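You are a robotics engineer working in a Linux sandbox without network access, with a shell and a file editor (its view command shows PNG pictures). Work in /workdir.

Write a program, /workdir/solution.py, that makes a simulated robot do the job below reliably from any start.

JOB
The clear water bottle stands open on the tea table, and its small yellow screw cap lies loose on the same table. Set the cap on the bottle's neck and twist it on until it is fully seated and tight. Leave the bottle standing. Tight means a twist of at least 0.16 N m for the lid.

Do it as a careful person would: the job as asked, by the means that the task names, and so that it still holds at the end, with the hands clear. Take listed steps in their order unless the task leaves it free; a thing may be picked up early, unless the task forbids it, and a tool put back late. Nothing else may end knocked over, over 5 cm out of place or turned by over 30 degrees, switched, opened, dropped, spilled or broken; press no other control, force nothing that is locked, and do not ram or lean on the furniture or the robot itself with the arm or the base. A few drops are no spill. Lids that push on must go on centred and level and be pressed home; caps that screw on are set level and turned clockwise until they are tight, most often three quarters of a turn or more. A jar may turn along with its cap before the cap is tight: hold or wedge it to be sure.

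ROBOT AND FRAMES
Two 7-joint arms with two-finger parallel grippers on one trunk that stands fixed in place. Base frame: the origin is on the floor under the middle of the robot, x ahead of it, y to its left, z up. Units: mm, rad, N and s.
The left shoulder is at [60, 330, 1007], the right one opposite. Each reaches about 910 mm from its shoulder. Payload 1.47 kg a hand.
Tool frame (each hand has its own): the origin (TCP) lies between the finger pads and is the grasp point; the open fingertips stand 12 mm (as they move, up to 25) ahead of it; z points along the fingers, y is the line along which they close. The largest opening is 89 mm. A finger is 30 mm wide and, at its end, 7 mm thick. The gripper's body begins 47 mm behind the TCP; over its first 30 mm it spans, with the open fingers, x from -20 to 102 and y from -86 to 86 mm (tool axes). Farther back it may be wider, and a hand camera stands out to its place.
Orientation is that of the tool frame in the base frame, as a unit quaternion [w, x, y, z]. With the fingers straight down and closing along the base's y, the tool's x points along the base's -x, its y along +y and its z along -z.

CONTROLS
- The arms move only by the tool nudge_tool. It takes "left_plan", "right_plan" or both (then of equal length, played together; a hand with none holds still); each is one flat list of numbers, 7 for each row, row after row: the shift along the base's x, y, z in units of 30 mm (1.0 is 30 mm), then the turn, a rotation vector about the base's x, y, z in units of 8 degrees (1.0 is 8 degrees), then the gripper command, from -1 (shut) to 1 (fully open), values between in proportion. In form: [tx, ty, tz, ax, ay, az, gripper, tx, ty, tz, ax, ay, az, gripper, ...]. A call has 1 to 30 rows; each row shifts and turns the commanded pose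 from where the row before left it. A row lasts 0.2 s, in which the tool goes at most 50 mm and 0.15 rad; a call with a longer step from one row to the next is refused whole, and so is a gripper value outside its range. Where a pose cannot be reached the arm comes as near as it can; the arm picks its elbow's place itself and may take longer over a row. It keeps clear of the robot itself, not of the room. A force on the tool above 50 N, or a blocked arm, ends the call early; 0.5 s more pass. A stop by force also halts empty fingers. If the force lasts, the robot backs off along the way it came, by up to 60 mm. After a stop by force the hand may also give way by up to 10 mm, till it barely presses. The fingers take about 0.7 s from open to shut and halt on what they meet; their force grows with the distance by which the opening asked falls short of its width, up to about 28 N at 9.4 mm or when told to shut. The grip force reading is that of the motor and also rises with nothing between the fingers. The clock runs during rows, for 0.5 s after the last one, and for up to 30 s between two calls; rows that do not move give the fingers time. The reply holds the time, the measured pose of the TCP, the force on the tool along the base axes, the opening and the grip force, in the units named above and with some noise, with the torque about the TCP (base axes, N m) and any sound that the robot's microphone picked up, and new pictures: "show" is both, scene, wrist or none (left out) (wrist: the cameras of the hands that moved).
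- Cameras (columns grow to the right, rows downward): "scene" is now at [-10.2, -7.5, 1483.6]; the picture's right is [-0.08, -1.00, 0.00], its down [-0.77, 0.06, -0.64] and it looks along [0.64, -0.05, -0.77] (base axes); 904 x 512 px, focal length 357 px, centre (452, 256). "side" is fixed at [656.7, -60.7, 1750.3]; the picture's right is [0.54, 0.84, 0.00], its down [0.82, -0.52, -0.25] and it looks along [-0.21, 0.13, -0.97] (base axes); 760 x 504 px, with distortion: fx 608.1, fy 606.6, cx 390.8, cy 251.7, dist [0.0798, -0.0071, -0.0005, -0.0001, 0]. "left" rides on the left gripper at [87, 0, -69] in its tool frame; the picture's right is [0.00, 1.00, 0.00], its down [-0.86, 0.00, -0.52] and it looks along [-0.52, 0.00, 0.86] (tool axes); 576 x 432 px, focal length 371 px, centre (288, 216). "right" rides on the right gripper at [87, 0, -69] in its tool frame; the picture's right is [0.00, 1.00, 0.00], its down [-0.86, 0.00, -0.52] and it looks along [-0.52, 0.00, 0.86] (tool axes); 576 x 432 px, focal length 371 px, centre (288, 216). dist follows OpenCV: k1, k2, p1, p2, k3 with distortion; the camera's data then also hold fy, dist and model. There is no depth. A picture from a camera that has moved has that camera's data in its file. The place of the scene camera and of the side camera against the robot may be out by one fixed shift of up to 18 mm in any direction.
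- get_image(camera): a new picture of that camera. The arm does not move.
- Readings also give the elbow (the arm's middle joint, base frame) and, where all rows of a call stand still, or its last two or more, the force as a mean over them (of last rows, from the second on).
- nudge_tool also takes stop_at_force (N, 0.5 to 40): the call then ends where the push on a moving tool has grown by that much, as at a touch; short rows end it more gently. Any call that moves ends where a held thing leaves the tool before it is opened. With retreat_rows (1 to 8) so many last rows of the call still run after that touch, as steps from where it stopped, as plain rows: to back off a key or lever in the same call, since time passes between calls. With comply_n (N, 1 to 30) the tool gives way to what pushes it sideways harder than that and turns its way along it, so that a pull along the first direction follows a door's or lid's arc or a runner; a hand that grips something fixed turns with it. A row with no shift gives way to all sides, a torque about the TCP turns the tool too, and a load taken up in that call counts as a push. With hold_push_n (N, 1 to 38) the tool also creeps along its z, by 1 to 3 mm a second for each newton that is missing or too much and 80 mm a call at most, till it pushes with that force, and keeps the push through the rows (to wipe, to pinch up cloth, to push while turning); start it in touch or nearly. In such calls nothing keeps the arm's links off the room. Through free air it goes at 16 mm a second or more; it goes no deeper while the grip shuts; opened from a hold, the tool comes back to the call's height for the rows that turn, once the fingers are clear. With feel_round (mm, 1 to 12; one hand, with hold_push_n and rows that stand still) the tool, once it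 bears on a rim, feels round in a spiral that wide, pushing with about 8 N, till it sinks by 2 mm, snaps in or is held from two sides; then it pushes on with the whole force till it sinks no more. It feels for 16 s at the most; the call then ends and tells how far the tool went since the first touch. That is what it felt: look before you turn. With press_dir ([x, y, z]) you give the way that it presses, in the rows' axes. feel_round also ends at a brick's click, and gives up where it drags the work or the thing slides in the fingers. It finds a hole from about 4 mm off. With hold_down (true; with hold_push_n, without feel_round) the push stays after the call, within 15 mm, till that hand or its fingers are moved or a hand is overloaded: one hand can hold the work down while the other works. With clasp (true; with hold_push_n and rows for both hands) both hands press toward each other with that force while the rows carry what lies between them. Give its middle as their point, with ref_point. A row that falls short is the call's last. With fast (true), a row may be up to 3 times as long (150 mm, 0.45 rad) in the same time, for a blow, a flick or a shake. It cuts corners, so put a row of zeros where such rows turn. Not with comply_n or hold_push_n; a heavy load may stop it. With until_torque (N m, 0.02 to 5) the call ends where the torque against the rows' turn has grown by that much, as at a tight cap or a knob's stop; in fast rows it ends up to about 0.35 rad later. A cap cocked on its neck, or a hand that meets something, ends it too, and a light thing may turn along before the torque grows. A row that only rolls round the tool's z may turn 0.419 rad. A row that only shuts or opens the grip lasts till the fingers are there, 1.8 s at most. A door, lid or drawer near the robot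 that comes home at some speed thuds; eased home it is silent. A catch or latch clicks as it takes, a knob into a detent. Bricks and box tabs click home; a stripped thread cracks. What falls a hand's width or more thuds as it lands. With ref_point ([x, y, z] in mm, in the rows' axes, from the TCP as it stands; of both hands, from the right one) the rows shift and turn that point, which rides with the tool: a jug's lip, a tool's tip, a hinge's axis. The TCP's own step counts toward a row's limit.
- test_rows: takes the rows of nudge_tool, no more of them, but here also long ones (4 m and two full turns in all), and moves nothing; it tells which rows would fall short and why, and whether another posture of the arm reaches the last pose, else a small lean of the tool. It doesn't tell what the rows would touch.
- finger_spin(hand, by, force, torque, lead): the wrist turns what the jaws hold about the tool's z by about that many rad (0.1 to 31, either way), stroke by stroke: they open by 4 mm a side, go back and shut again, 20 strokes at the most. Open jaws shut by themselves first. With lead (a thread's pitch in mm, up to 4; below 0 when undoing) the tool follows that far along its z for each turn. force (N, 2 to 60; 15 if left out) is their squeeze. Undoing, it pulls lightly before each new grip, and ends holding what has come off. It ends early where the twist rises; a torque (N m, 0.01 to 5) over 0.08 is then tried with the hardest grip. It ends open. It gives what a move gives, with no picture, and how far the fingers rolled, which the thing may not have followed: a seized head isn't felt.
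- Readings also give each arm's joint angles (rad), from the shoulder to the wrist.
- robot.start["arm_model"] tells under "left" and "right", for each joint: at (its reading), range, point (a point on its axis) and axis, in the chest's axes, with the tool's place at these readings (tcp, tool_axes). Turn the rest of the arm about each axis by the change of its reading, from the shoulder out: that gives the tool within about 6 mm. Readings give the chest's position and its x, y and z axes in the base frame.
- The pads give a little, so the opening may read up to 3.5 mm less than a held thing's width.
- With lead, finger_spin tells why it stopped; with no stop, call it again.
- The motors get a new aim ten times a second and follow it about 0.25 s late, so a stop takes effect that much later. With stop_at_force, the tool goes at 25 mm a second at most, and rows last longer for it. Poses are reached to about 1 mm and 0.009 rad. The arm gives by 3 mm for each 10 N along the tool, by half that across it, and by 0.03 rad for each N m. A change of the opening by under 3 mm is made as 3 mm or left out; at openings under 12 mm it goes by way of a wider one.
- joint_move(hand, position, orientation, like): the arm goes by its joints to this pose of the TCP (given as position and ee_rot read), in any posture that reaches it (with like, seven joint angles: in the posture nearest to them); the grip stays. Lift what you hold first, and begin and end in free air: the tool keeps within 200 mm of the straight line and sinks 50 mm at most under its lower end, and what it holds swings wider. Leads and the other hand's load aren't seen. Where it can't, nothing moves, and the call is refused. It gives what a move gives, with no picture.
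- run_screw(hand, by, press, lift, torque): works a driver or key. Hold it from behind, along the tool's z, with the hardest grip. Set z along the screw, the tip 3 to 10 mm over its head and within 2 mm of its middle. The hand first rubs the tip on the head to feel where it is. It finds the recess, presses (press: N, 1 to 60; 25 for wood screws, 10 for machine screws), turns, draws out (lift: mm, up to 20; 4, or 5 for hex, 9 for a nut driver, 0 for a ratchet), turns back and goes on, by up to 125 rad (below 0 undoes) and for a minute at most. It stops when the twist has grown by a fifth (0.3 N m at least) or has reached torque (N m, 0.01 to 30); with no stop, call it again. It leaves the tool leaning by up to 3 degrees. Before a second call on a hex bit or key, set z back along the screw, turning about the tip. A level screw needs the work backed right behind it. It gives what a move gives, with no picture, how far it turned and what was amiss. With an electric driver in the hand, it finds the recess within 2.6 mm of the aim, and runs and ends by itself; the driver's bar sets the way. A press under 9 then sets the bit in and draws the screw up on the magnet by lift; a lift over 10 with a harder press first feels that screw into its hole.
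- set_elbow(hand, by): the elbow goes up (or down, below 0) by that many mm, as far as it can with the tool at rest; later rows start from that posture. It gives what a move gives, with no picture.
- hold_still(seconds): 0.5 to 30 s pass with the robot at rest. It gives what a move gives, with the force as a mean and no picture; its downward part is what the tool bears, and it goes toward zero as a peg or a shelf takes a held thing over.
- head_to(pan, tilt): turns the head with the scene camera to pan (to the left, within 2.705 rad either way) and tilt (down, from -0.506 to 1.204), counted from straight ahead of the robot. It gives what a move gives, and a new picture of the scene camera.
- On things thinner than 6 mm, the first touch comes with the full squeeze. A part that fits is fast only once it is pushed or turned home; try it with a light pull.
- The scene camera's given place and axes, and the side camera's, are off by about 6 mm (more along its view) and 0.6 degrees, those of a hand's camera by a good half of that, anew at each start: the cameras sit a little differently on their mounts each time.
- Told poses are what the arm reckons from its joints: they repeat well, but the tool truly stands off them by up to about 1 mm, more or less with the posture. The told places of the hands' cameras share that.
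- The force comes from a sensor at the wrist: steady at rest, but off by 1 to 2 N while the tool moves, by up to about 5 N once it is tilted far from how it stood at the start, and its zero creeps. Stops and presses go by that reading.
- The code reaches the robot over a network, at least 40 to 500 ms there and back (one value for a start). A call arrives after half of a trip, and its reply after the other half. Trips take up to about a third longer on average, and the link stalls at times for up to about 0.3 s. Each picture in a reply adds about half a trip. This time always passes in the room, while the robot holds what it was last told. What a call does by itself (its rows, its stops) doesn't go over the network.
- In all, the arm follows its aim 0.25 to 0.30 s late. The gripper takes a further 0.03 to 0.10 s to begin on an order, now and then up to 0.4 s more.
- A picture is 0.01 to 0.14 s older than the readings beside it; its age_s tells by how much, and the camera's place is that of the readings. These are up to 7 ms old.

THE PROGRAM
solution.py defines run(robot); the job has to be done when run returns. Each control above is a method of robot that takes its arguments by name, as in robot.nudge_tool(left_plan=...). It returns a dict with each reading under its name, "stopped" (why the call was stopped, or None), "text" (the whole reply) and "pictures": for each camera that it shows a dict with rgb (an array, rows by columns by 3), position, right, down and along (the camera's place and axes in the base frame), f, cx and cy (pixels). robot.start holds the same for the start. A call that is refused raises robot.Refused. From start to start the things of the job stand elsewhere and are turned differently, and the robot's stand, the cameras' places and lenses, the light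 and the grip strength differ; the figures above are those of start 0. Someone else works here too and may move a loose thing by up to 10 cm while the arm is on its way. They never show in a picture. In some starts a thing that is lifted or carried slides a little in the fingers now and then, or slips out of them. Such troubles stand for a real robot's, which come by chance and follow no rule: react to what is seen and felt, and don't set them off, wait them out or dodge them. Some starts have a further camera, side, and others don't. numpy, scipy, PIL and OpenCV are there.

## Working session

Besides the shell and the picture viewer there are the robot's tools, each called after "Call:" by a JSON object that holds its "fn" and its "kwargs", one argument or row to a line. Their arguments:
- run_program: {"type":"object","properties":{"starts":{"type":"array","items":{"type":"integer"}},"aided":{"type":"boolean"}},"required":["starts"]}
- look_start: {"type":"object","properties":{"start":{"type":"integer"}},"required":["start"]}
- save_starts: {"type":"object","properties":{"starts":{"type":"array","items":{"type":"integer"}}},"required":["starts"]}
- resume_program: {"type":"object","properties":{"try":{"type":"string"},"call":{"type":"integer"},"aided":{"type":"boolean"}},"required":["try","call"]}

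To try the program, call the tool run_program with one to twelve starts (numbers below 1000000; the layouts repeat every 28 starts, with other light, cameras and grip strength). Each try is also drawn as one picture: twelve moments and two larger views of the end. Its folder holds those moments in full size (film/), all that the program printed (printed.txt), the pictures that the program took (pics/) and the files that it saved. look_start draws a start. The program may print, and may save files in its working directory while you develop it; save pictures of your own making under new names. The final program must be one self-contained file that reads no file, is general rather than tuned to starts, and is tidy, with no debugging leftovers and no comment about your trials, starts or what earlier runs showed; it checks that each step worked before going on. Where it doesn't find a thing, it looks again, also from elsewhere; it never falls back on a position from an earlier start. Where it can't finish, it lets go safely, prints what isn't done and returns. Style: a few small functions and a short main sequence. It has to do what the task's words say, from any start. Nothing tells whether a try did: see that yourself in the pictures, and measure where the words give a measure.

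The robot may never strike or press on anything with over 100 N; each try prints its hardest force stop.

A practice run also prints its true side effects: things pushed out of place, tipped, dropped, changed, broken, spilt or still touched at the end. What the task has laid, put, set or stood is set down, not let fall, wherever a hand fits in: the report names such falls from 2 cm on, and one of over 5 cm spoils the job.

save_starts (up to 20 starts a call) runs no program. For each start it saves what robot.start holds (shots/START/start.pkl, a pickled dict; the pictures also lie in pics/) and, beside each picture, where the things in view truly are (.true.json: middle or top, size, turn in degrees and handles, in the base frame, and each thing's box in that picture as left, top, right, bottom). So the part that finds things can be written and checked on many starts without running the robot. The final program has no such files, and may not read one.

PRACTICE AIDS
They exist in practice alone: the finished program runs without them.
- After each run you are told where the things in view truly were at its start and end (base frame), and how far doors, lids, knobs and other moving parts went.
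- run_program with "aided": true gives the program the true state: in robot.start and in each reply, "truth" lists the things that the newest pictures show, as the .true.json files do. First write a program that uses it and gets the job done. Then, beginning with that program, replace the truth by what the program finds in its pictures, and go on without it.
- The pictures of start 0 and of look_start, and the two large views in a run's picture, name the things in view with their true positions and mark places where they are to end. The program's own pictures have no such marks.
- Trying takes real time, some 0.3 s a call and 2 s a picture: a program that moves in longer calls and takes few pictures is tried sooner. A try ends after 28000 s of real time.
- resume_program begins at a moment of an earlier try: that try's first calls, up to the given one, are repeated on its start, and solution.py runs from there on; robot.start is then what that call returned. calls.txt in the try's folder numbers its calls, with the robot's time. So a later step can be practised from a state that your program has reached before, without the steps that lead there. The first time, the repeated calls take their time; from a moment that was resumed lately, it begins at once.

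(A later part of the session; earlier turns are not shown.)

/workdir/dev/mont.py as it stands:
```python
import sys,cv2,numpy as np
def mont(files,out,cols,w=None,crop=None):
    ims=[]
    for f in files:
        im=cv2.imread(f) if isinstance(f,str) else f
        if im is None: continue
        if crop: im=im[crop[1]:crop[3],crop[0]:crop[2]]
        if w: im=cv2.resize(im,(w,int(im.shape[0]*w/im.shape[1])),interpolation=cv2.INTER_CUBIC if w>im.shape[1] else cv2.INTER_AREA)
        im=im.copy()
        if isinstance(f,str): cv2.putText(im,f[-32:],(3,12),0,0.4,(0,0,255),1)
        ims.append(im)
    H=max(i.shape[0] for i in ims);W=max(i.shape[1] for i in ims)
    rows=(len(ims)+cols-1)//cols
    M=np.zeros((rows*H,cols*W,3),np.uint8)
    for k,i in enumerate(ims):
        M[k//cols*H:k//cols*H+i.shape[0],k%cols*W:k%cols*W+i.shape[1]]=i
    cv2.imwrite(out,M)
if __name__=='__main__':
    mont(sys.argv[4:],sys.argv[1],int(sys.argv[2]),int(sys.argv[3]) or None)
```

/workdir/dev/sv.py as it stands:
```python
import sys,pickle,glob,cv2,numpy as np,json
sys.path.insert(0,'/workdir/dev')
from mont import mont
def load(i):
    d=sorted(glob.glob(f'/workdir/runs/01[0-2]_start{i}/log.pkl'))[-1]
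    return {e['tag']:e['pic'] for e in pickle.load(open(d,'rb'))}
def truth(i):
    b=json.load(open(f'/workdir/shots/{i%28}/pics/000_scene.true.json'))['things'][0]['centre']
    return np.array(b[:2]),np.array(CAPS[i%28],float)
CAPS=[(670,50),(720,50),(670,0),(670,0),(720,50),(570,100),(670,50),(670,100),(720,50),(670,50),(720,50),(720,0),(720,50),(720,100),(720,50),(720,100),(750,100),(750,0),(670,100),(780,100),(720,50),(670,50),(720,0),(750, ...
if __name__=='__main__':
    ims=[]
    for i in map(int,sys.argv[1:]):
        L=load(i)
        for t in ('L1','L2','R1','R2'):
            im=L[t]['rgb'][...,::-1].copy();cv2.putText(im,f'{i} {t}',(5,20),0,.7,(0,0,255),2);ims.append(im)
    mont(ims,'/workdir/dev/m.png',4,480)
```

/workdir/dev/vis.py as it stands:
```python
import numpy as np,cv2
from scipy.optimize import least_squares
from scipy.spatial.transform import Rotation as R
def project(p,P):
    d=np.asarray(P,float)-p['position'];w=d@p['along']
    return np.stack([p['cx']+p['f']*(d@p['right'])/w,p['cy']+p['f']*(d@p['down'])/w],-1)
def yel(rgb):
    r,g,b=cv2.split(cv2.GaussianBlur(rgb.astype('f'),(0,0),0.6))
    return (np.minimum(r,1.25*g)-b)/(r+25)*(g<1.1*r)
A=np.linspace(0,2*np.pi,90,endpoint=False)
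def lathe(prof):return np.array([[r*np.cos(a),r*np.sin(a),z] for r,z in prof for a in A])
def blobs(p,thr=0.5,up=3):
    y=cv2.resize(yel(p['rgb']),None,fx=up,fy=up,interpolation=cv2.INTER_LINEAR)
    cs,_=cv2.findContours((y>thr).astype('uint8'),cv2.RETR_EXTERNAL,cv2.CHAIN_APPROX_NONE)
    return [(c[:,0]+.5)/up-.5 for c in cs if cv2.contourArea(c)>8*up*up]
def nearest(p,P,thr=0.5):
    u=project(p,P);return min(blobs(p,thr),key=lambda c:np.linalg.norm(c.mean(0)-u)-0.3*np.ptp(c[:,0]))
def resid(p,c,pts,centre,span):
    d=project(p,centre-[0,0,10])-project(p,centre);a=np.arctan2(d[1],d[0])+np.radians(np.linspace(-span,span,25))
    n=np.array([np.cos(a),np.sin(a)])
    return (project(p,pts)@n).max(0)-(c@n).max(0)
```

View /workdir/dev/m.png

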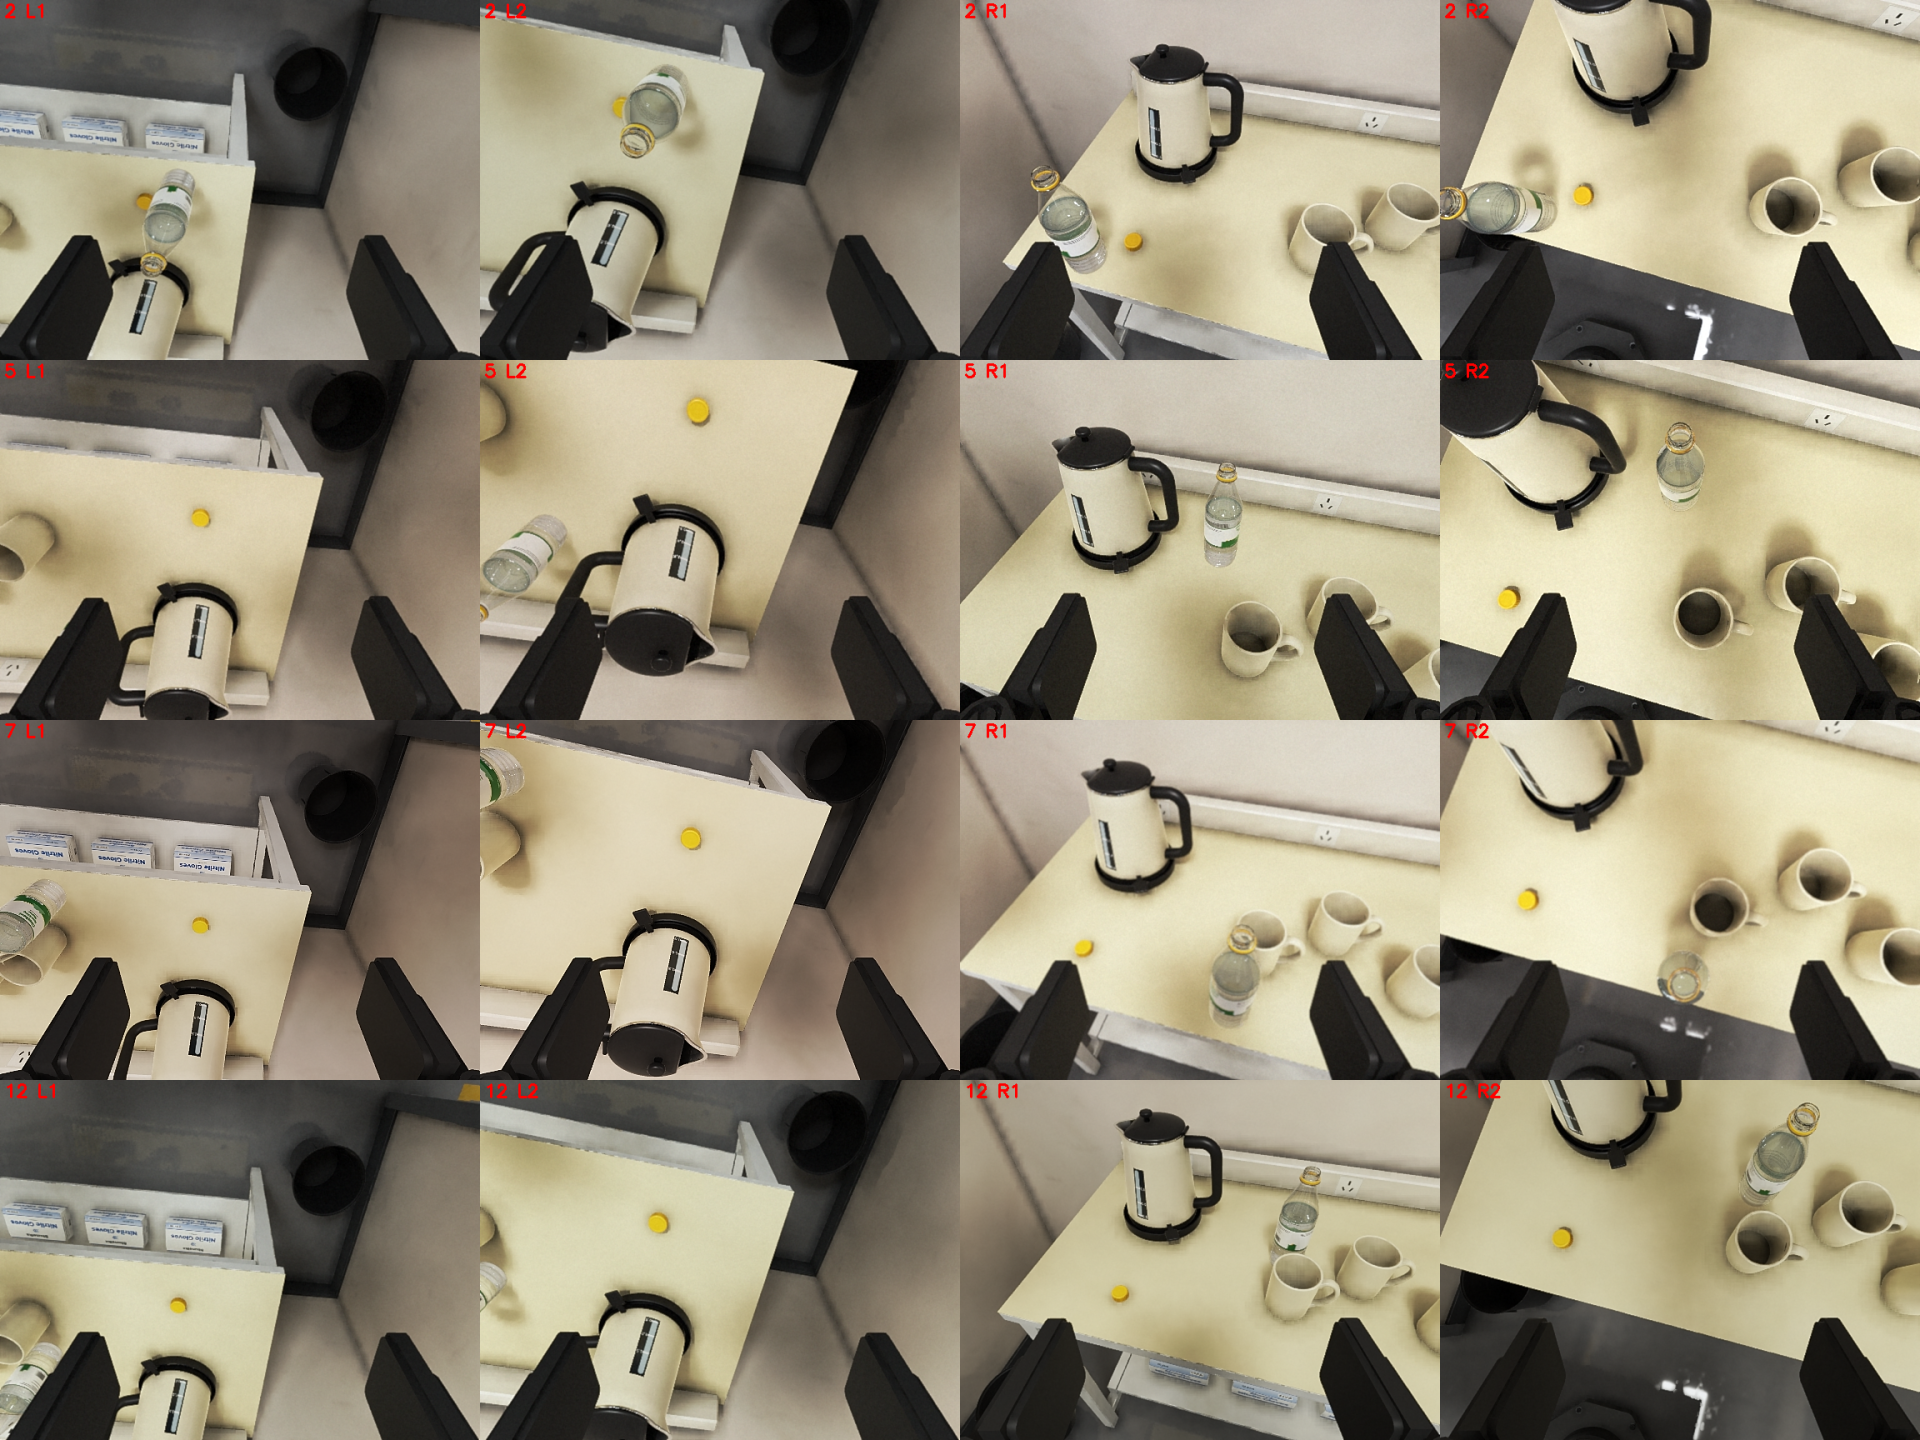

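Call:
{"fn": "run_program", "kwargs": {
  "starts": [13,14,15,16,17,18,19,20,21,22,23,24],
  "aided": true
}}

```text
start 13: the program ran to its end; ended at 20 s after 12 calls; force stops 0; side effects: none; picture: runs/011_start13/film.png
truly, at the start (base frame, mm): water bottle middle [759.0, -75.0, 906.0], turned 153.0 degrees
truly, at the end (base frame, mm): water bottle middle [759.0, -75.0, 906.0], turned 153.0 degrees; lid middle [720.0, 100.0, 806.0], turned 0.0 degrees; kettle lid middle [961.0, 95.0, 1015.0], turned to -0.0 degrees (shut 0.0, open 82.0)
truly, parts that move: kettle lid turns from 0 (shut) to 82 (open) degrees: -0 at the start, -0 to -0 on the way, -0 at the end

start 14: the program ran to its end; ended at 18 s after 12 calls; force stops 0; side effects: none; picture: runs/011_start14/film.png
truly, at the start (base frame, mm): water bottle middle [682.0, 123.0, 906.0], turned 122.0 degrees
truly, at the end (base frame, mm): water bottle middle [682.0, 123.0, 906.0], turned 122.0 degrees; lid middle [720.0, 50.0, 806.0], turned 0.0 degrees; kettle lid middle [961.0, 45.0, 1015.0], turned to -0.0 degrees (shut 0.0, open 82.0)
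truly, parts that move: kettle lid turns from 0 (shut) to 82 (open) degrees: -0 at the start, -0 to -0 on the way, -0 at the end

start 15: the program ran to its end; ended at 16 s after 12 calls; force stops 0; side effects: none; picture: runs/011_start15/film.png
truly, at the start (base frame, mm): water bottle middle [676.0, -166.0, 906.0], turned -49.0 degrees
truly, at the end (base frame, mm): water bottle middle [676.0, -166.0, 906.0], turned -49.0 degrees; lid middle [720.0, 100.0, 806.0], turned 0.0 degrees; kettle lid middle [961.0, 95.0, 1015.0], turned to -0.0 degrees (shut 0.0, open 82.0)
truly, parts that move: kettle lid turns from 0 (shut) to 82 (open) degrees: -0 at the start, -0 to -0 on the way, -0 at the end

start 16: the program ran to its end; ended at 19 s after 12 calls; force stops 0; side effects: none; picture: runs/011_start16/film.png
truly, at the start (base frame, mm): water bottle middle [850.0, -34.0, 906.0], turned 74.0 degrees
truly, at the end (base frame, mm): water bottle middle [850.0, -34.0, 906.0], turned 74.0 degrees; lid middle [770.0, 100.0, 806.0], turned 0.0 degrees

start 17: the program ran to its end; ended at 19 s after 12 calls; force stops 0; side effects: none; picture: runs/011_start17/film.png
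truly, at the start (base frame, mm): water bottle middle [740.0, -96.0, 906.0], turned 96.0 degrees
truly, at the end (base frame, mm): water bottle middle [740.0, -96.0, 906.0], turned 96.0 degrees; lid middle [720.0, 0.0, 806.0], turned 0.0 degrees; kettle lid middle [961.0, -5.0, 1015.0], turned to -0.0 degrees (shut 0.0, open 82.0)
truly, parts that move: kettle lid turns from 0 (shut) to 82 (open) degrees: -0 at the start, -0 to -0 on the way, -0 at the end; kettle switch turns from 0 (shut) to 14 (open) degrees: 0 at the start, 0 to 0 on the way, 0 at the end

start 18: the program ran to its end; ended at 17 s after 12 calls; force stops 0; side effects: none; picture: runs/011_start18/film.png
truly, at the start (base frame, mm): water bottle middle [629.0, -205.0, 906.0], turned -72.0 degrees
truly, at the end (base frame, mm): water bottle middle [629.0, -205.0, 906.0], turned -72.0 degrees; kettle lid middle [911.0, 95.0, 1015.0], turned to -0.0 degrees (shut 0.0, open 82.0); lid middle [670.0, 100.0, 806.0], turned 0.0 degrees; mug middle [730.0, -220.0, 847.0], turned -90.0 degrees; kettle switch middle [813.0, 43.0, 838.0], turned to 0.0 degrees (shut 0.0, open 14.0)
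truly, parts that move: kettle lid turns from 0 (shut) to 82 (open) degrees: -0 at the start, -0 to -0 on the way, -0 at the end; kettle switch turns from 0 (shut) to 14 (open) degrees: 0 at the start, 0 to 0 on the way, 0 at the end

start 19: the program ran to its end; ended at 17 s after 12 calls; force stops 0; side effects: none; picture: runs/011_start19/film.png
truly, at the start (base frame, mm): water bottle middle [744.0, -45.0, 906.0], turned 64.0 degrees
truly, at the end (base frame, mm): water bottle middle [744.0, -45.0, 906.0], turned 64.0 degrees; lid middle [770.0, 100.0, 806.0], turned 0.0 degrees

start 20: the program ran to its end; ended at 18 s after 12 calls; force stops 0; side effects: none; picture: runs/011_start20/film.png
truly, at the start (base frame, mm): water bottle middle [716.0, 132.0, 906.0], turned 179.0 degrees
truly, at the end (base frame, mm): water bottle middle [716.0, 132.0, 906.0], turned 179.0 degrees; lid middle [720.0, 50.0, 806.0], turned 0.0 degrees; kettle lid middle [961.0, 45.0, 1015.0], turned to -0.0 degrees (shut 0.0, open 82.0)
truly, parts that move: kettle lid turns from 0 (shut) to 82 (open) degrees: -0 at the start, -0 to -0 on the way, -0 at the end

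start 21: the program ran to its end; ended at 16 s after 12 calls; force stops 0; side effects: none; picture: runs/011_start21/film.png
truly, at the start (base frame, mm): water bottle middle [738.0, -158.0, 906.0], turned -19.0 degrees
truly, at the end (base frame, mm): water bottle middle [738.0, -158.0, 906.0], turned -19.0 degrees; kettle lid middle [911.0, 45.0, 1015.0], turned to -0.0 degrees (shut 0.0, open 82.0); lid middle [670.0, 50.0, 806.0], turned 0.0 degrees; mug middle [730.0, -270.0, 847.0], turned -90.0 degrees
truly, parts that move: kettle lid turns from 0 (shut) to 82 (open) degrees: -0 at the start, -0 to -0 on the way, -0 at the end; kettle switch turns from 0 (shut) to 14 (open) degrees: 0 at the start, 0 to 0 on the way, 0 at the end

start 22: the program ran to its end; ended at 19 s after 12 calls; force stops 0; side effects: none; picture: runs/011_start22/film.png
truly, at the start (base frame, mm): water bottle middle [793.0, -137.0, 906.0], turned 148.0 degrees
truly, at the end (base frame, mm): water bottle middle [793.0, -137.0, 906.0], turned 148.0 degrees; lid middle [720.0, 0.0, 806.0], turned 0.0 degrees; kettle lid middle [961.0, -5.0, 1015.0], turned to -0.0 degrees (shut 0.0, open 82.0)
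truly, parts that move: kettle lid turns from 0 (shut) to 82 (open) degrees: -0 at the start, -0 to -0 on the way, -0 at the end; kettle switch turns from 0 (shut) to 14 (open) degrees: 0 at the start, 0 to 0 on the way, 0 at the end

start 23: the program ran to its end; ended at 18 s after 12 calls; force stops 0; side effects: none; picture: runs/011_start23/film.png
truly, at the start (base frame, mm): water bottle middle [919.0, -250.0, 906.0], turned -8.0 degrees
truly, at the end (base frame, mm): water bottle middle [919.0, -250.0, 906.0], turned -8.0 degrees; lid middle [720.0, 50.0, 806.0], turned 0.0 degrees; kettle lid middle [961.0, 45.0, 1015.0], turned to -0.0 degrees (shut 0.0, open 82.0)
truly, parts that move: kettle lid turns from 0 (shut) to 82 (open) degrees: -0 at the start, -0 to -0 on the way, -0 at the end

start 24: the program ran to its end; ended at 18 s after 12 calls; force stops 0; side effects: none; picture: runs/011_start24/film.png
truly, at the start (base frame, mm): water bottle middle [749.0, -117.0, 906.0], turned -5.0 degrees
truly, at the end (base frame, mm): water bottle middle [749.0, -117.0, 906.0], turned -5.0 degrees; kettle lid middle [911.0, -5.0, 1015.0], turned to -0.0 degrees (shut 0.0, open 82.0); lid middle [670.0, 0.0, 806.0], turned 0.0 degrees; mug middle [730.0, -320.0, 847.0], turned -90.0 degrees
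truly, parts that move: kettle lid turns from 0 (shut) to 82 (open) degrees: -0 at the start, -0 to -0 on the way, -0 at the end; kettle switch turns from 0 (shut) to 14 (open) degrees: 0 at the start, 0 to 0 on the way, 0 at the end
```

Call:
{"fn": "run_program", "kwargs": {
  "starts": [25,26,27,0],
  "aided": true
}}

```text
start 25: the program ran to its end; ended at 22 s after 12 calls; force stops 0; side effects: none; picture: runs/012_start25/film.png
truly, at the start (base frame, mm): water bottle middle [812.0, -152.0, 906.0], turned -148.0 degrees
truly, at the end (base frame, mm): water bottle middle [812.0, -152.0, 906.0], turned -148.0 degrees; kettle lid middle [911.0, 45.0, 1015.0], turned to -0.0 degrees (shut 0.0, open 82.0); lid middle [670.0, 50.0, 806.0], turned 0.0 degrees; mug middle [730.0, -270.0, 847.0], turned -90.0 degrees
truly, parts that move: kettle lid turns from 0 (shut) to 82 (open) degrees: -0 at the start, -0 to -0 on the way, -0 at the end; kettle switch turns from 0 (shut) to 14 (open) degrees: 0 at the start, 0 to 0 on the way, 0 at the end

start 26: the program ran to its end; ended at 15 s after 12 calls; force stops 0; side effects: none; picture: runs/012_start26/film.png
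truly, at the start (base frame, mm): water bottle middle [637.0, -188.0, 906.0], turned 93.0 degrees
truly, at the end (base frame, mm): water bottle middle [637.0, -188.0, 906.0], turned 93.0 degrees; kettle lid middle [911.0, 45.0, 1015.0], turned to -0.0 degrees (shut 0.0, open 82.0); lid middle [670.0, 50.0, 806.0], turned 0.0 degrees; mug middle [730.0, -270.0, 847.0], turned -90.0 degrees
truly, parts that move: kettle lid turns from 0 (shut) to 82 (open) degrees: -0 at the start, -0 to -0 on the way, -0 at the end; kettle switch turns from 0 (shut) to 14 (open) degrees: 0 at the start, 0 to 0 on the way, 0 at the end

start 27: the program ran to its end; ended at 19 s after 12 calls; force stops 0; side effects: none; picture: runs/012_start27/film.png
truly, at the start (base frame, mm): water bottle middle [871.0, -255.0, 906.0], turned 73.0 degrees
truly, at the end (base frame, mm): water bottle middle [871.0, -255.0, 906.0], turned 73.0 degrees; lid middle [720.0, 0.0, 806.0], turned 0.0 degrees; kettle lid middle [961.0, -5.0, 1015.0], turned to -0.0 degrees (shut 0.0, open 82.0)
truly, parts that move: kettle lid turns from 0 (shut) to 82 (open) degrees: -0 at the start, -0 to -0 on the way, -0 at the end; kettle switch turns from 0 (shut) to 14 (open) degrees: 0 at the start, 0 to 0 on the way, 0 at the end

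start 0: the program ran to its end; ended at 16 s after 12 calls; force stops 0; side effects: none; picture: runs/012_start0/film.png
truly, at the start (base frame, mm): water bottle middle [708.0, -49.0, 906.0], turned -85.0 degrees
truly, at the end (base frame, mm): water bottle middle [708.0, -49.0, 906.0], turned -85.0 degrees; kettle lid middle [911.0, 45.0, 1015.0], turned to -0.0 degrees (shut 0.0, open 82.0); lid middle [670.0, 50.0, 806.0], turned 0.0 degrees; mug middle [730.0, -270.0, 847.0], turned -90.0 degrees
truly, parts that move: kettle lid turns from 0 (shut) to 82 (open) degrees: -0 at the start, -0 to -0 on the way, -0 at the end; kettle switch turns from 0 (shut) to 14 (open) degrees: 0 at the start, 0 to 0 on the way, 0 at the end
```

```bash
cd /workdir && python3 - <<'EOF'
import re
s=open('dev/sv.py').read()
s=s.replace("(750,100),(750,0),(670,100),(780,100),(720,50),(670,50),(720,0),(750,50)","(770,100),(720,0),(670,100),(770,100),(720,50),(670,50),(720,0),(720,50)")
open('dev/sv.py','w').write(s)
EOF
cat > dev/t1.py <<'EOF'
import sys;sys.path.insert(0,'/workdir/dev')
from sv import *
from vis import *
def bare(p):
    rgb=cv2.GaussianBlur(p['rgb'].astype('f'),(0,0),1.2)
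    lg=np.log(rgb+20)
    g=np.sqrt((cv2.Sobel(lg,cv2.CV_32F,1,0)**2+cv2.Sobel(lg,cv2.CV_32F,0,1)**2).max(-1))/8
    return g
ims=[]
for i in map(int,sys.argv[1:]):
    L=load(i)
    for t in ('L1','R1','R2'):
        g=bare(L[t]);y=yel(L[t]['rgb'])
        print(i,t,np.percentile(g,[25,50]).round(4))
        im=L[t]['rgb'][...,::-1].copy()
        im[g>0.008]=(0,0,255);im[g>0.014]=(255,0,0)
        ims.append(im)
    ims.append(cv2.applyColorMap(np.clip(yel(L['L1']['rgb'])*400,0,255).astype('uint8'),cv2.COLORMAP_JET))
mont(ims,'/workdir/dev/m.png',4,480)
EOF
python3 dev/t1.py 7 12 23 25
```

```text
7 L1 [0.0037 0.007 ]
7 R1 [0.0029 0.0061]
7 R2 [0.0031 0.0067]
12 L1 [0.0044 0.0086]
12 R1 [0.0023 0.0055]
12 R2 [0.0026 0.0059]
23 L1 [0.0032 0.0064]
23 R1 [0.0024 0.0057]
23 R2 [0.0028 0.006 ]
25 L1 [0.0033 0.0067]
25 R1 [0.0021 0.0049]
25 R2 [0.0024 0.0059]
```

View /workdir/dev/m.png

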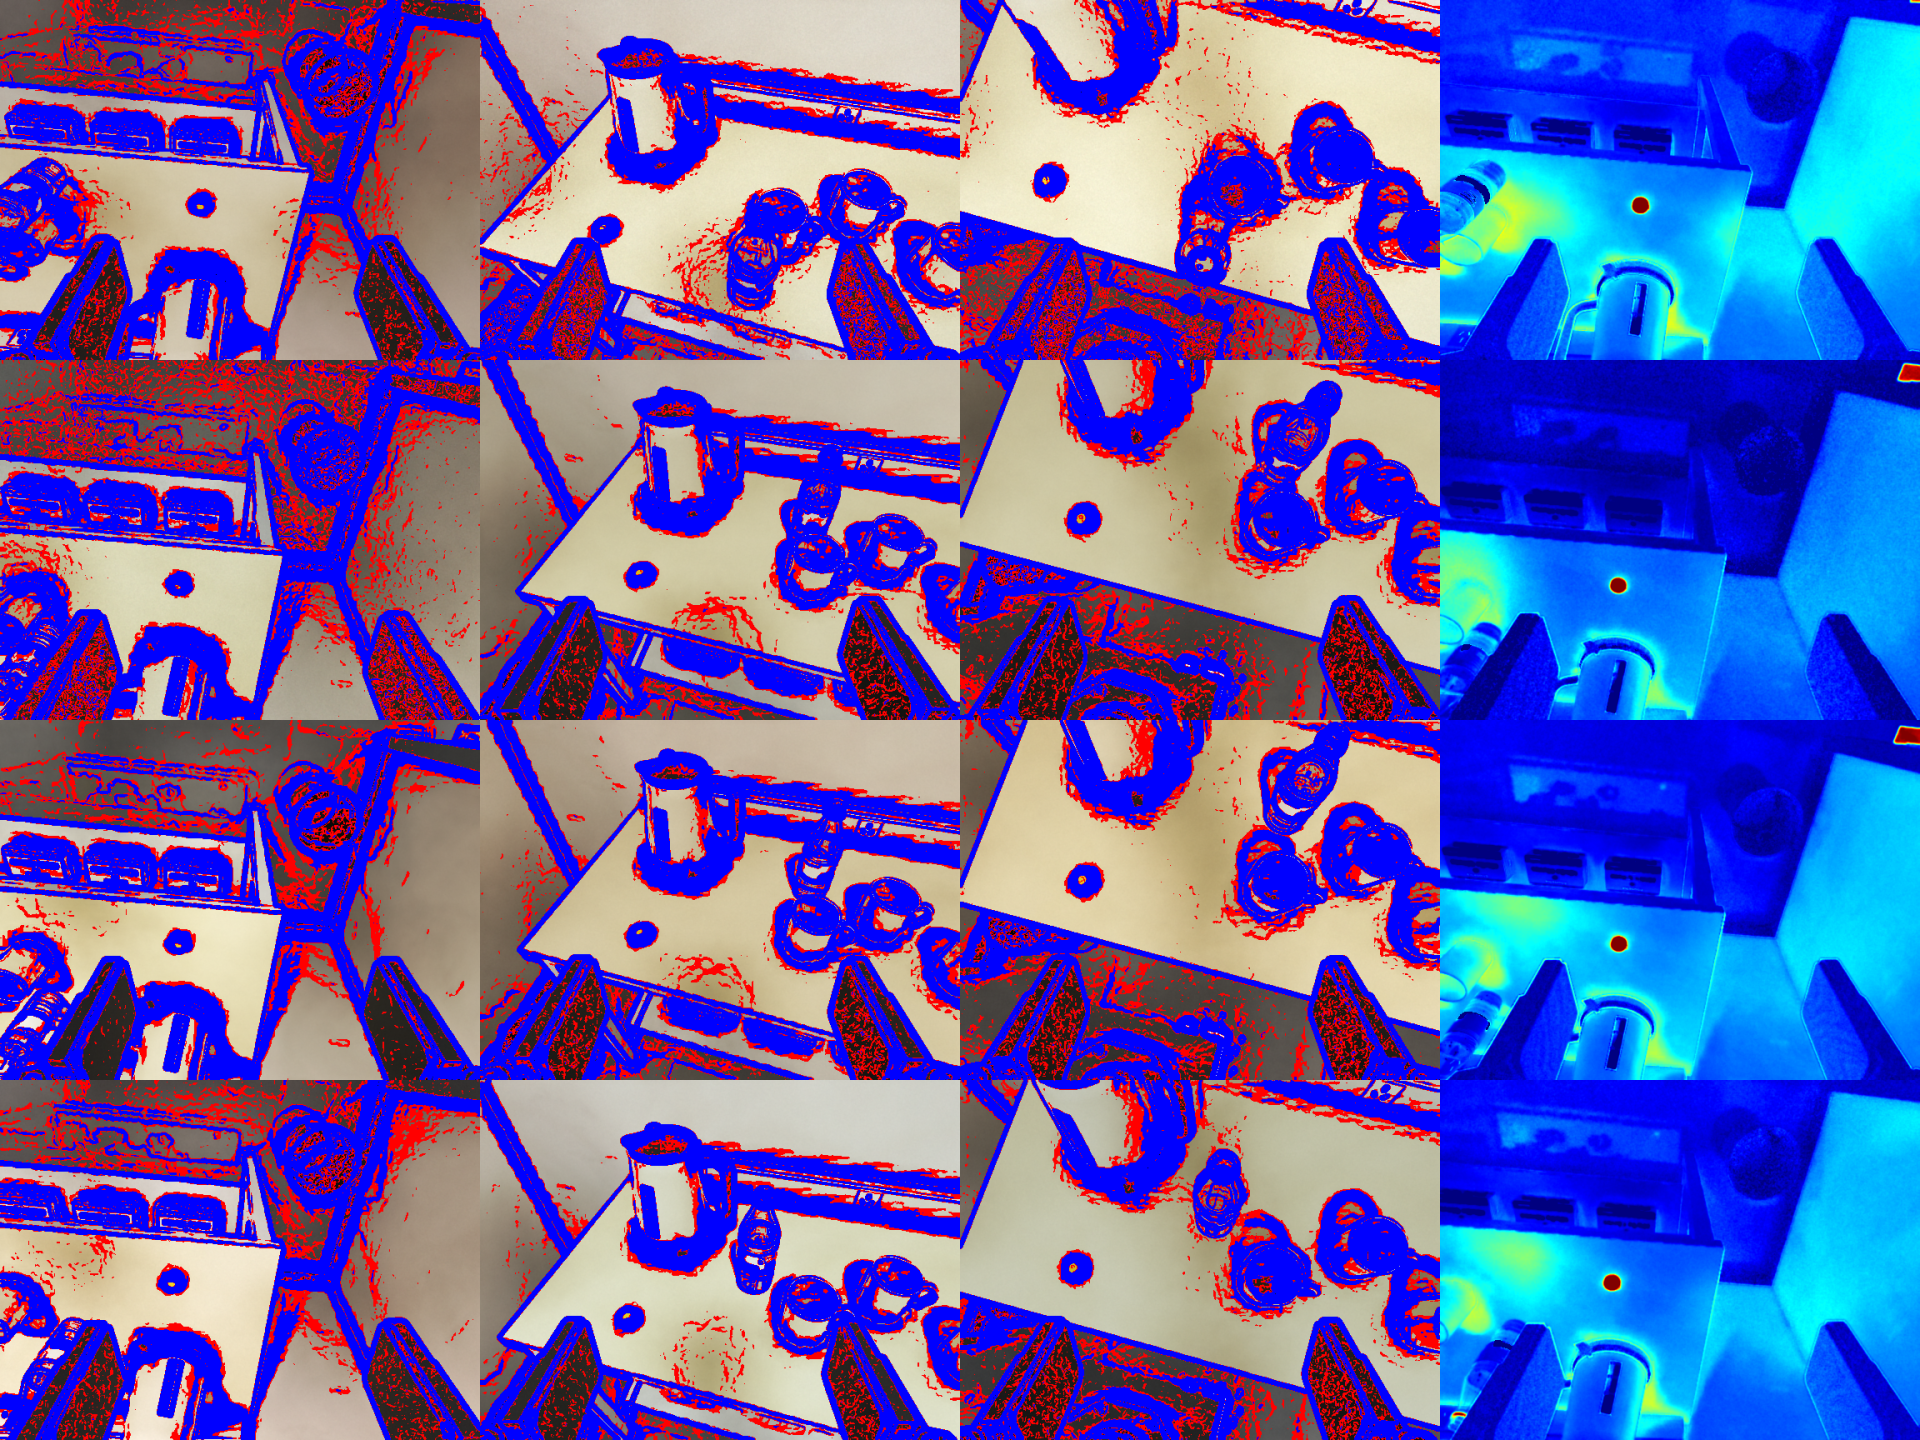

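```bash
cd /workdir && cat > dev/t2.py <<'EOF'
import sys;sys.path.insert(0,'/workdir/dev')
from sv import *
from vis import *
from scipy import ndimage
X,Y=np.meshgrid(np.arange(400,1100,4.),np.arange(-450,400,4.),indexing='ij')
def bare(p,near,thr):
    lg=np.log(cv2.GaussianBlur(p['rgb'].astype('f'),(0,0),1.2)+20)
    g=np.hypot(cv2.Sobel(lg,cv2.CV_32F,1,0),cv2.Sobel(lg,cv2.CV_32F,0,1)).max(-1)/8
    sm=((g<thr)&(p['rgb'][...,1]>70)).astype('uint8')
    sm=cv2.morphologyEx(sm,cv2.MORPH_OPEN,cv2.getStructuringElement(cv2.MORPH_ELLIPSE,(9,9)))
    lab=cv2.connectedComponents(sm,connectivity=4)[1]
    uv=project(p,np.dstack([X,Y,np.full(X.shape,800.)])).astype('f')
    lab=cv2.remap(lab.astype('f'),uv[...,0],uv[...,1],cv2.INTER_NEAREST).astype(int)
    v=np.bincount(lab[np.hypot(X-near[0],Y-near[1])<100],minlength=2);v[0]=0
    return lab==v.argmax() if v.max()>0 else lab<0
thr=float(sys.argv[1]);views=sys.argv[2].split(',');ims=[]
for i in range(28):
    L=load(i);b,c=truth(i)
    fs=[bare(L[t],c,thr) for t in views];free=np.any(fs,0)
    im=np.zeros(X.shape+(3,),np.uint8);im[free]=200
    mugs=[c+d for d in ([60,-320],[140,-450],[60,-580])]
    bad=0
    for m,r in [(m,39) for m in mugs]+[(c+[240,-2],80),(b,30)]:
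        d=np.hypot(X-m[0],Y-m[1]);im[abs(d-r)<2.5]=(0,0,255);bad+=(free&(d<r-2)).sum()
    out=free&((X<c[0]-112)|(Y>c[1]+202));im[out]=(255,0,0)
    print(i,bad,out.sum(),X[free].min()-c[0],Y[free].max()-c[1],end=' | ')
    im=im[::-1,::-1].copy();cv2.putText(im,str(i),(3,15),0,.5,(0,255,0));ims.append(im)
mont(ims,'/workdir/dev/m.png',7,270)
EOF
python3 dev/t2.py 0.022 L1,R1,R2
```

```text
0 9 220 -218.0 204.0 | 1 6 0 -88.0 196.0 | 2 547 0 -94.0 198.0 | 3 848 4 -114.0 202.0 | 4 564 1853 -256.0 348.0 | 5 30 0 -90.0 194.0 | 6 554 22 -94.0 204.0 | 7 606 8 -90.0 214.0 | 8 22 0 -100.0 196.0 | 9 562 141 -230.0 196.0 | 10 689 0 -112.0 200.0 | 11 520 0 -92.0 202.0 | 12 16 29 -88.0 204.0 | 13 36 0 -92.0 194.0 | 14 735 616 -156.0 200.0 | 15 1 0 -96.0 194.0 | 16 39 102 -90.0 210.0 | 17 786 0 -96.0 194.0 | 18 86 132 -214.0 206.0 | 19 7 0 -106.0 194.0 | 20 117 0 -104.0 200.0 | 21 606 0 -94.0 200.0 | 22 0 172 -252.0 194.0 | 23 49 206 -244.0 204.0 | 24 601 137 -230.0 198.0 | 25 626 2811 -198.0 348.0 | 26 879 0 -90.0 196.0 | 27 96 0 -84.0 198.0 | 
```

View /workdir/dev/m.png

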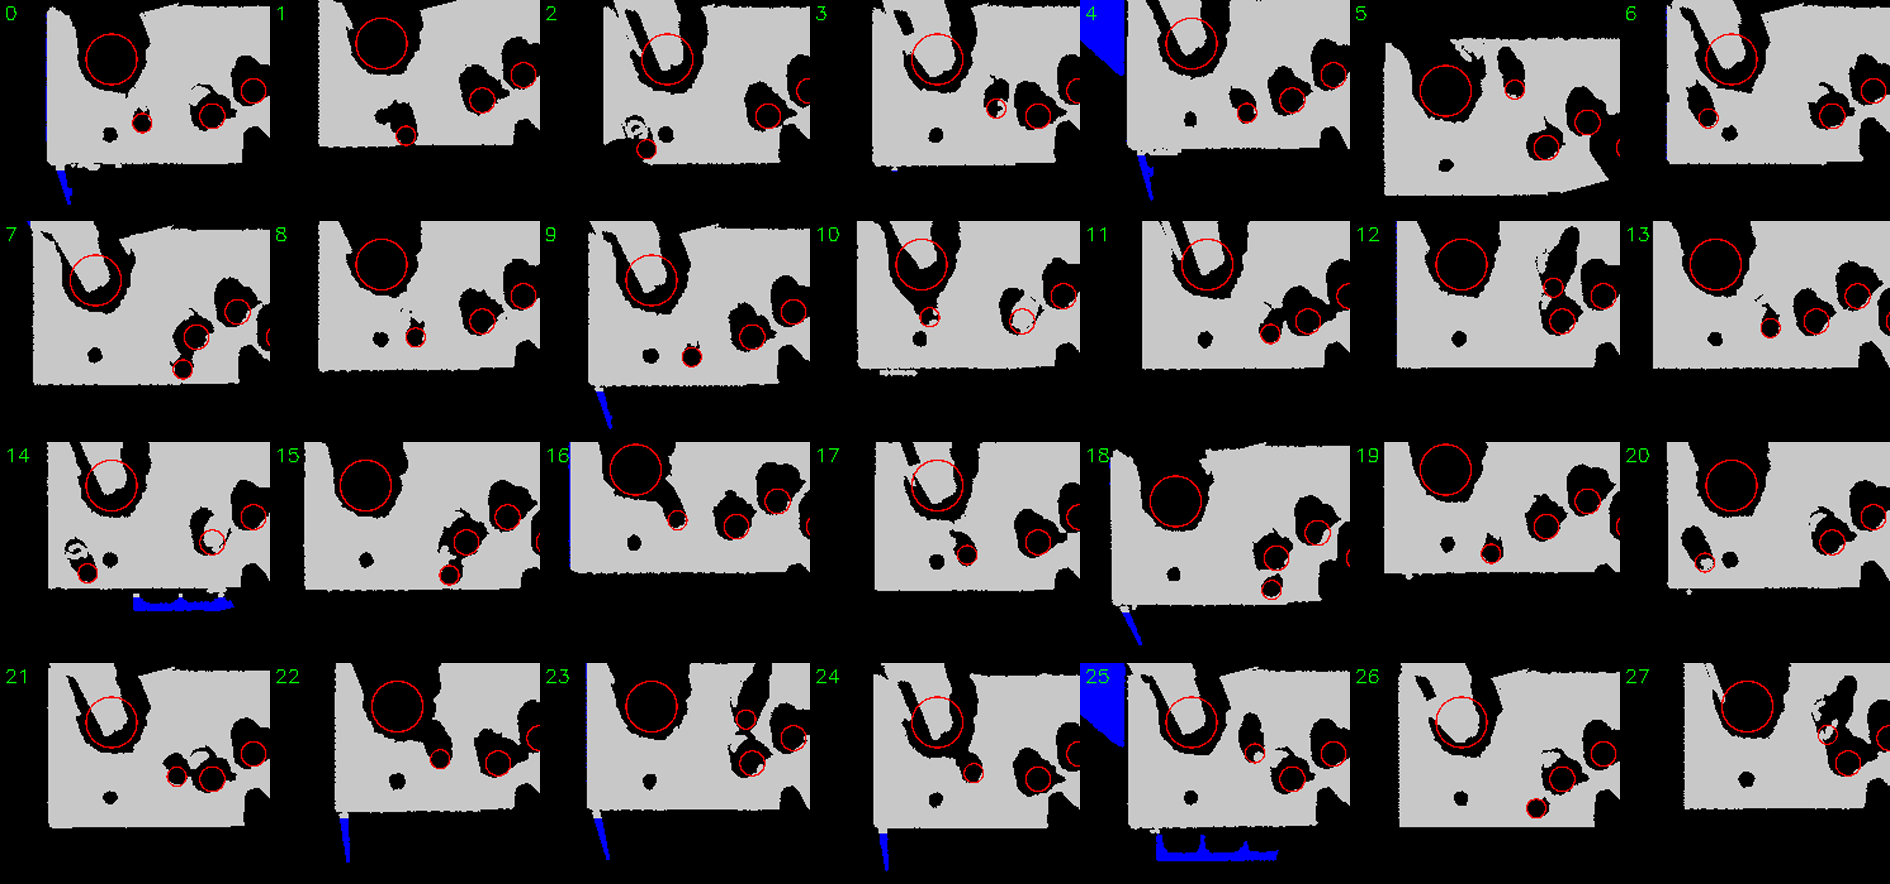

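```bash
cd /workdir && cat > dev/t3.py <<'EOF'
import sys,time;sys.path.insert(0,'/workdir/dev')
from sv import *
from vis import *
def sample(p,img,P):
    uv=project(p,P).astype('f')
    return cv2.remap(img,uv[...,0],uv[...,1],cv2.INTER_LINEAR)
def ring(p,step=1.5):
    X,Y=np.meshgrid(np.arange(430,1050,step),np.arange(-450,350,step),indexing='ij')
    y=sample(p,yel(p['rgb']),np.dstack([X,Y,np.full(X.shape,1001.)]))
    r=np.arange(-20,21)*step;dx,dy=np.meshgrid(r,r,indexing='ij');rad=np.hypot(dx,dy);ang=np.arctan2(dy,dx)
    sc=[]
    for a in np.arange(8)*np.pi/4:
        sec=np.cos(ang-a)>np.cos(np.pi/8)
        m=lambda lo,hi:cv2.filter2D(y,-1,((k:=sec&(rad>=lo)&(rad<=hi))/k.sum()).astype('f'))
        sc.append(m(13,17)-np.maximum(m(21,25),m(4,8)))
    sc=np.sort(sc,0)[1:6].mean(0)
    return X,Y,sc
for i in range(28):
    L=load(i);b,c=truth(i);o=f'{i:2d}'
    for t in ('R1','R2','L1','L2'):
        X,Y,s=ring(L[t]);d=np.hypot(X-b[0],Y-b[1])<20
        k=np.argmax(s*d);o+=f' | {t} {s[d].max():.2f} ({X.flat[k]-b[0]:4.0f},{Y.flat[k]-b[1]:4.0f}) other {s[~d].max():.2f}'
    print(o)
EOF
time python3 dev/t3.py; python3 dev/t2.py 0.013 L1,R1,R2 >/dev/null
```

```text
 0 | R1 0.27 (  -2,   2) other 0.03 | R2 0.19 (  -2,   2) other 0.04 | L1 0.00 (  19,   4) other 0.02 | L2 0.27 (  -0,   1) other 0.02
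 1 | R1 0.23 (   4,  -6) other 0.03 | R2 0.14 (   4,  -7) other 0.03 | L1 0.00 (  16,  -1) other 0.04 | L2 0.24 (   0,   2) other 0.03
 2 | R1 0.28 (  -2,   2) other 0.04 | R2 0.15 (  -2,   2) other 0.03 | L1 0.24 (  -4,  -3) other 0.03 | L2 0.18 (  -3,  -3) other 0.07
 3 | R1 0.24 (   0,   2) other 0.02 | R2 0.13 (   0,   2) other 0.02 | L1 0.01 (   2,  12) other 0.02 | L2 0.00 (   9,   6) other 0.04
 4 | R1 0.18 (  -6,   2) other 0.03 | R2 0.07 (  -2,   2) other 0.03 | L1 0.18 ( -10,   2) other 0.02 | L2 0.00 (  -2,  -6) other 0.03
 5 | R1 0.22 (   2,  -2) other 0.02 | R2 0.07 (   0,  -2) other 0.02 | L1 0.00 (  -4, -14) other 0.02 | L2 0.04 (  -3,  -2) other 0.02
 6 | R1 0.21 (   6,   5) other 0.02 | R2 0.01 (   7,   0) other 0.02 | L1 0.16 (  -8,   0) other 0.02 | L2 0.18 (  -5,  -1) other 0.02
 7 | R1 0.15 (  -2,   2) other 0.02 | R2 0.13 (   2,   2) other 0.03 | L1 0.00 ( -14, -12) other 0.02 | L2 0.00 (  -8,  18) other 0.04
 8 | R1 0.17 (   2,  -2) other 0.04 | R2 0.11 (   2,  -2) other 0.04 | L1 -0.00 (-299,-390) other 0.01 | L2 0.24 (  -6,   4) other 0.02
 9 | R1 0.20 (  -2,   1) other 0.02 | R2 0.12 (  -2,   1) other 0.02 | L1 0.09 (  -9,   2) other 0.02 | L2 0.08 (  -8,   4) other 0.02
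10 | R1 0.21 (   3,   2) other 0.03 | R2 0.18 (   2,   2) other 0.03 | L1 0.16 (  -6,  -1) other 0.02 | L2 0.10 (  -3,  -1) other 0.03
11 | R1 0.21 (  -1,   0) other 0.02 | R2 0.09 (  -1,   2) other 0.02 | L1 0.00 (   8, -16) other 0.02 | L2 0.00 (   4,  -6) other 0.04
12 | R1 0.18 (   2,   0) other 0.02 | R2 0.20 (   2,  -1) other 0.02 | L1 0.00 ( -13, -10) other 0.02 | L2 0.00 (   6,  -4) other 0.02
13 | R1 0.24 (  -2,  -2) other 0.03 | R2 0.15 (  -0,  -3) other 0.03 | L1 0.00 (   4,   2) other 0.03 | L2 0.27 (  -4,   3) other 0.03
14 | R1 0.25 (   0,   0) other 0.03 | R2 0.00 (   4, -14) other 0.03 | L1 0.24 (   6,   2) other 0.02 | L2 0.25 (   2,   3) other 0.02
15 | R1 0.22 (  -2,  -6) other 0.03 | R2 0.12 (  -2,  -4) other 0.03 | L1 0.02 (   0,  12) other 0.02 | L2 0.00 (   6,   7) other 0.04
16 | R1 0.17 (  12,   4) other 0.02 | R2 0.24 (   8,   4) other 0.02 | L1 0.01 (  -4,  -5) other 0.03 | L2 0.00 (   2,   4) other 0.03
17 | R1 0.24 (  -7,  -2) other 0.03 | R2 0.10 (  -2,   0) other 0.02 | L1 0.01 ( -12,   3) other 0.02 | L2 0.13 ( -10,   6) other 0.03
18 | R1 0.19 (   6,   4) other 0.02 | R2 0.15 (   6,   2) other 0.02 | L1 0.00 (   2,  18) other 0.02 | L2 0.00 (   6,  -4) other 0.02
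19 | R1 0.18 (  -2,  -8) other 0.02 | R2 0.12 (  -2,  -9) other 0.02 | L1 0.00 (  16,   2) other 0.02 | L2 0.24 (  -0,  -3) other 0.03
20 | R1 0.21 (   0,   2) other 0.02 | R2 0.00 (   0, -15) other 0.02 | L1 0.19 (  10,   2) other 0.02 | L2 0.22 (   4,   0) other 0.03
21 | R1 0.21 (  -4,  -1) other 0.02 | R2 0.07 (  -4,   0) other 0.02 | L1 0.08 (   8,  -4) other 0.02 | L2 0.00 (   2,   2) other 0.04
22 | R1 0.18 (   2,  -1) other 0.02 | R2 0.08 (   0,  -1) other 0.02 | L1 0.03 ( -14,   8) other 0.01 | L2 0.00 (  -6, -18) other 0.03
23 | R1 0.11 (  -9,   2) other 0.02 | R2 0.17 (  -6,   2) other 0.02 | L1 0.00 (   3,   7) other 0.02 | L2 0.00 (  -4,   2) other 0.02
24 | R1 0.21 ( -14,   0) other 0.02 | R2 0.09 (  -8,   0) other 0.02 | L1 0.08 (  -7,  10) other 0.02 | L2 0.04 (  -6,   9) other 0.04
25 | R1 0.20 (  -6,   5) other 0.03 | R2 0.08 (  -2,   2) other 0.02 | L1 0.02 (   2,  -4) other 0.03 | L2 0.00 (  10,  -8) other 0.03
26 | R1 0.21 (  -6,  -2) other 0.03 | R2 0.13 (  -3,  -2) other 0.02 | L1 0.00 (  15, -13) other 0.02 | L2 0.00 (  -9, -10) other 0.02
27 | R1 0.17 (   9,  -4) other 0.02 | R2 0.19 (   4,  -2) other 0.02 | L1 0.00 ( -16,   4) other 0.02 | L2 0.00 (  15, -10) other 0.02
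real	2m19.010s
user	2m18.066s
sys	0m1.032s
```

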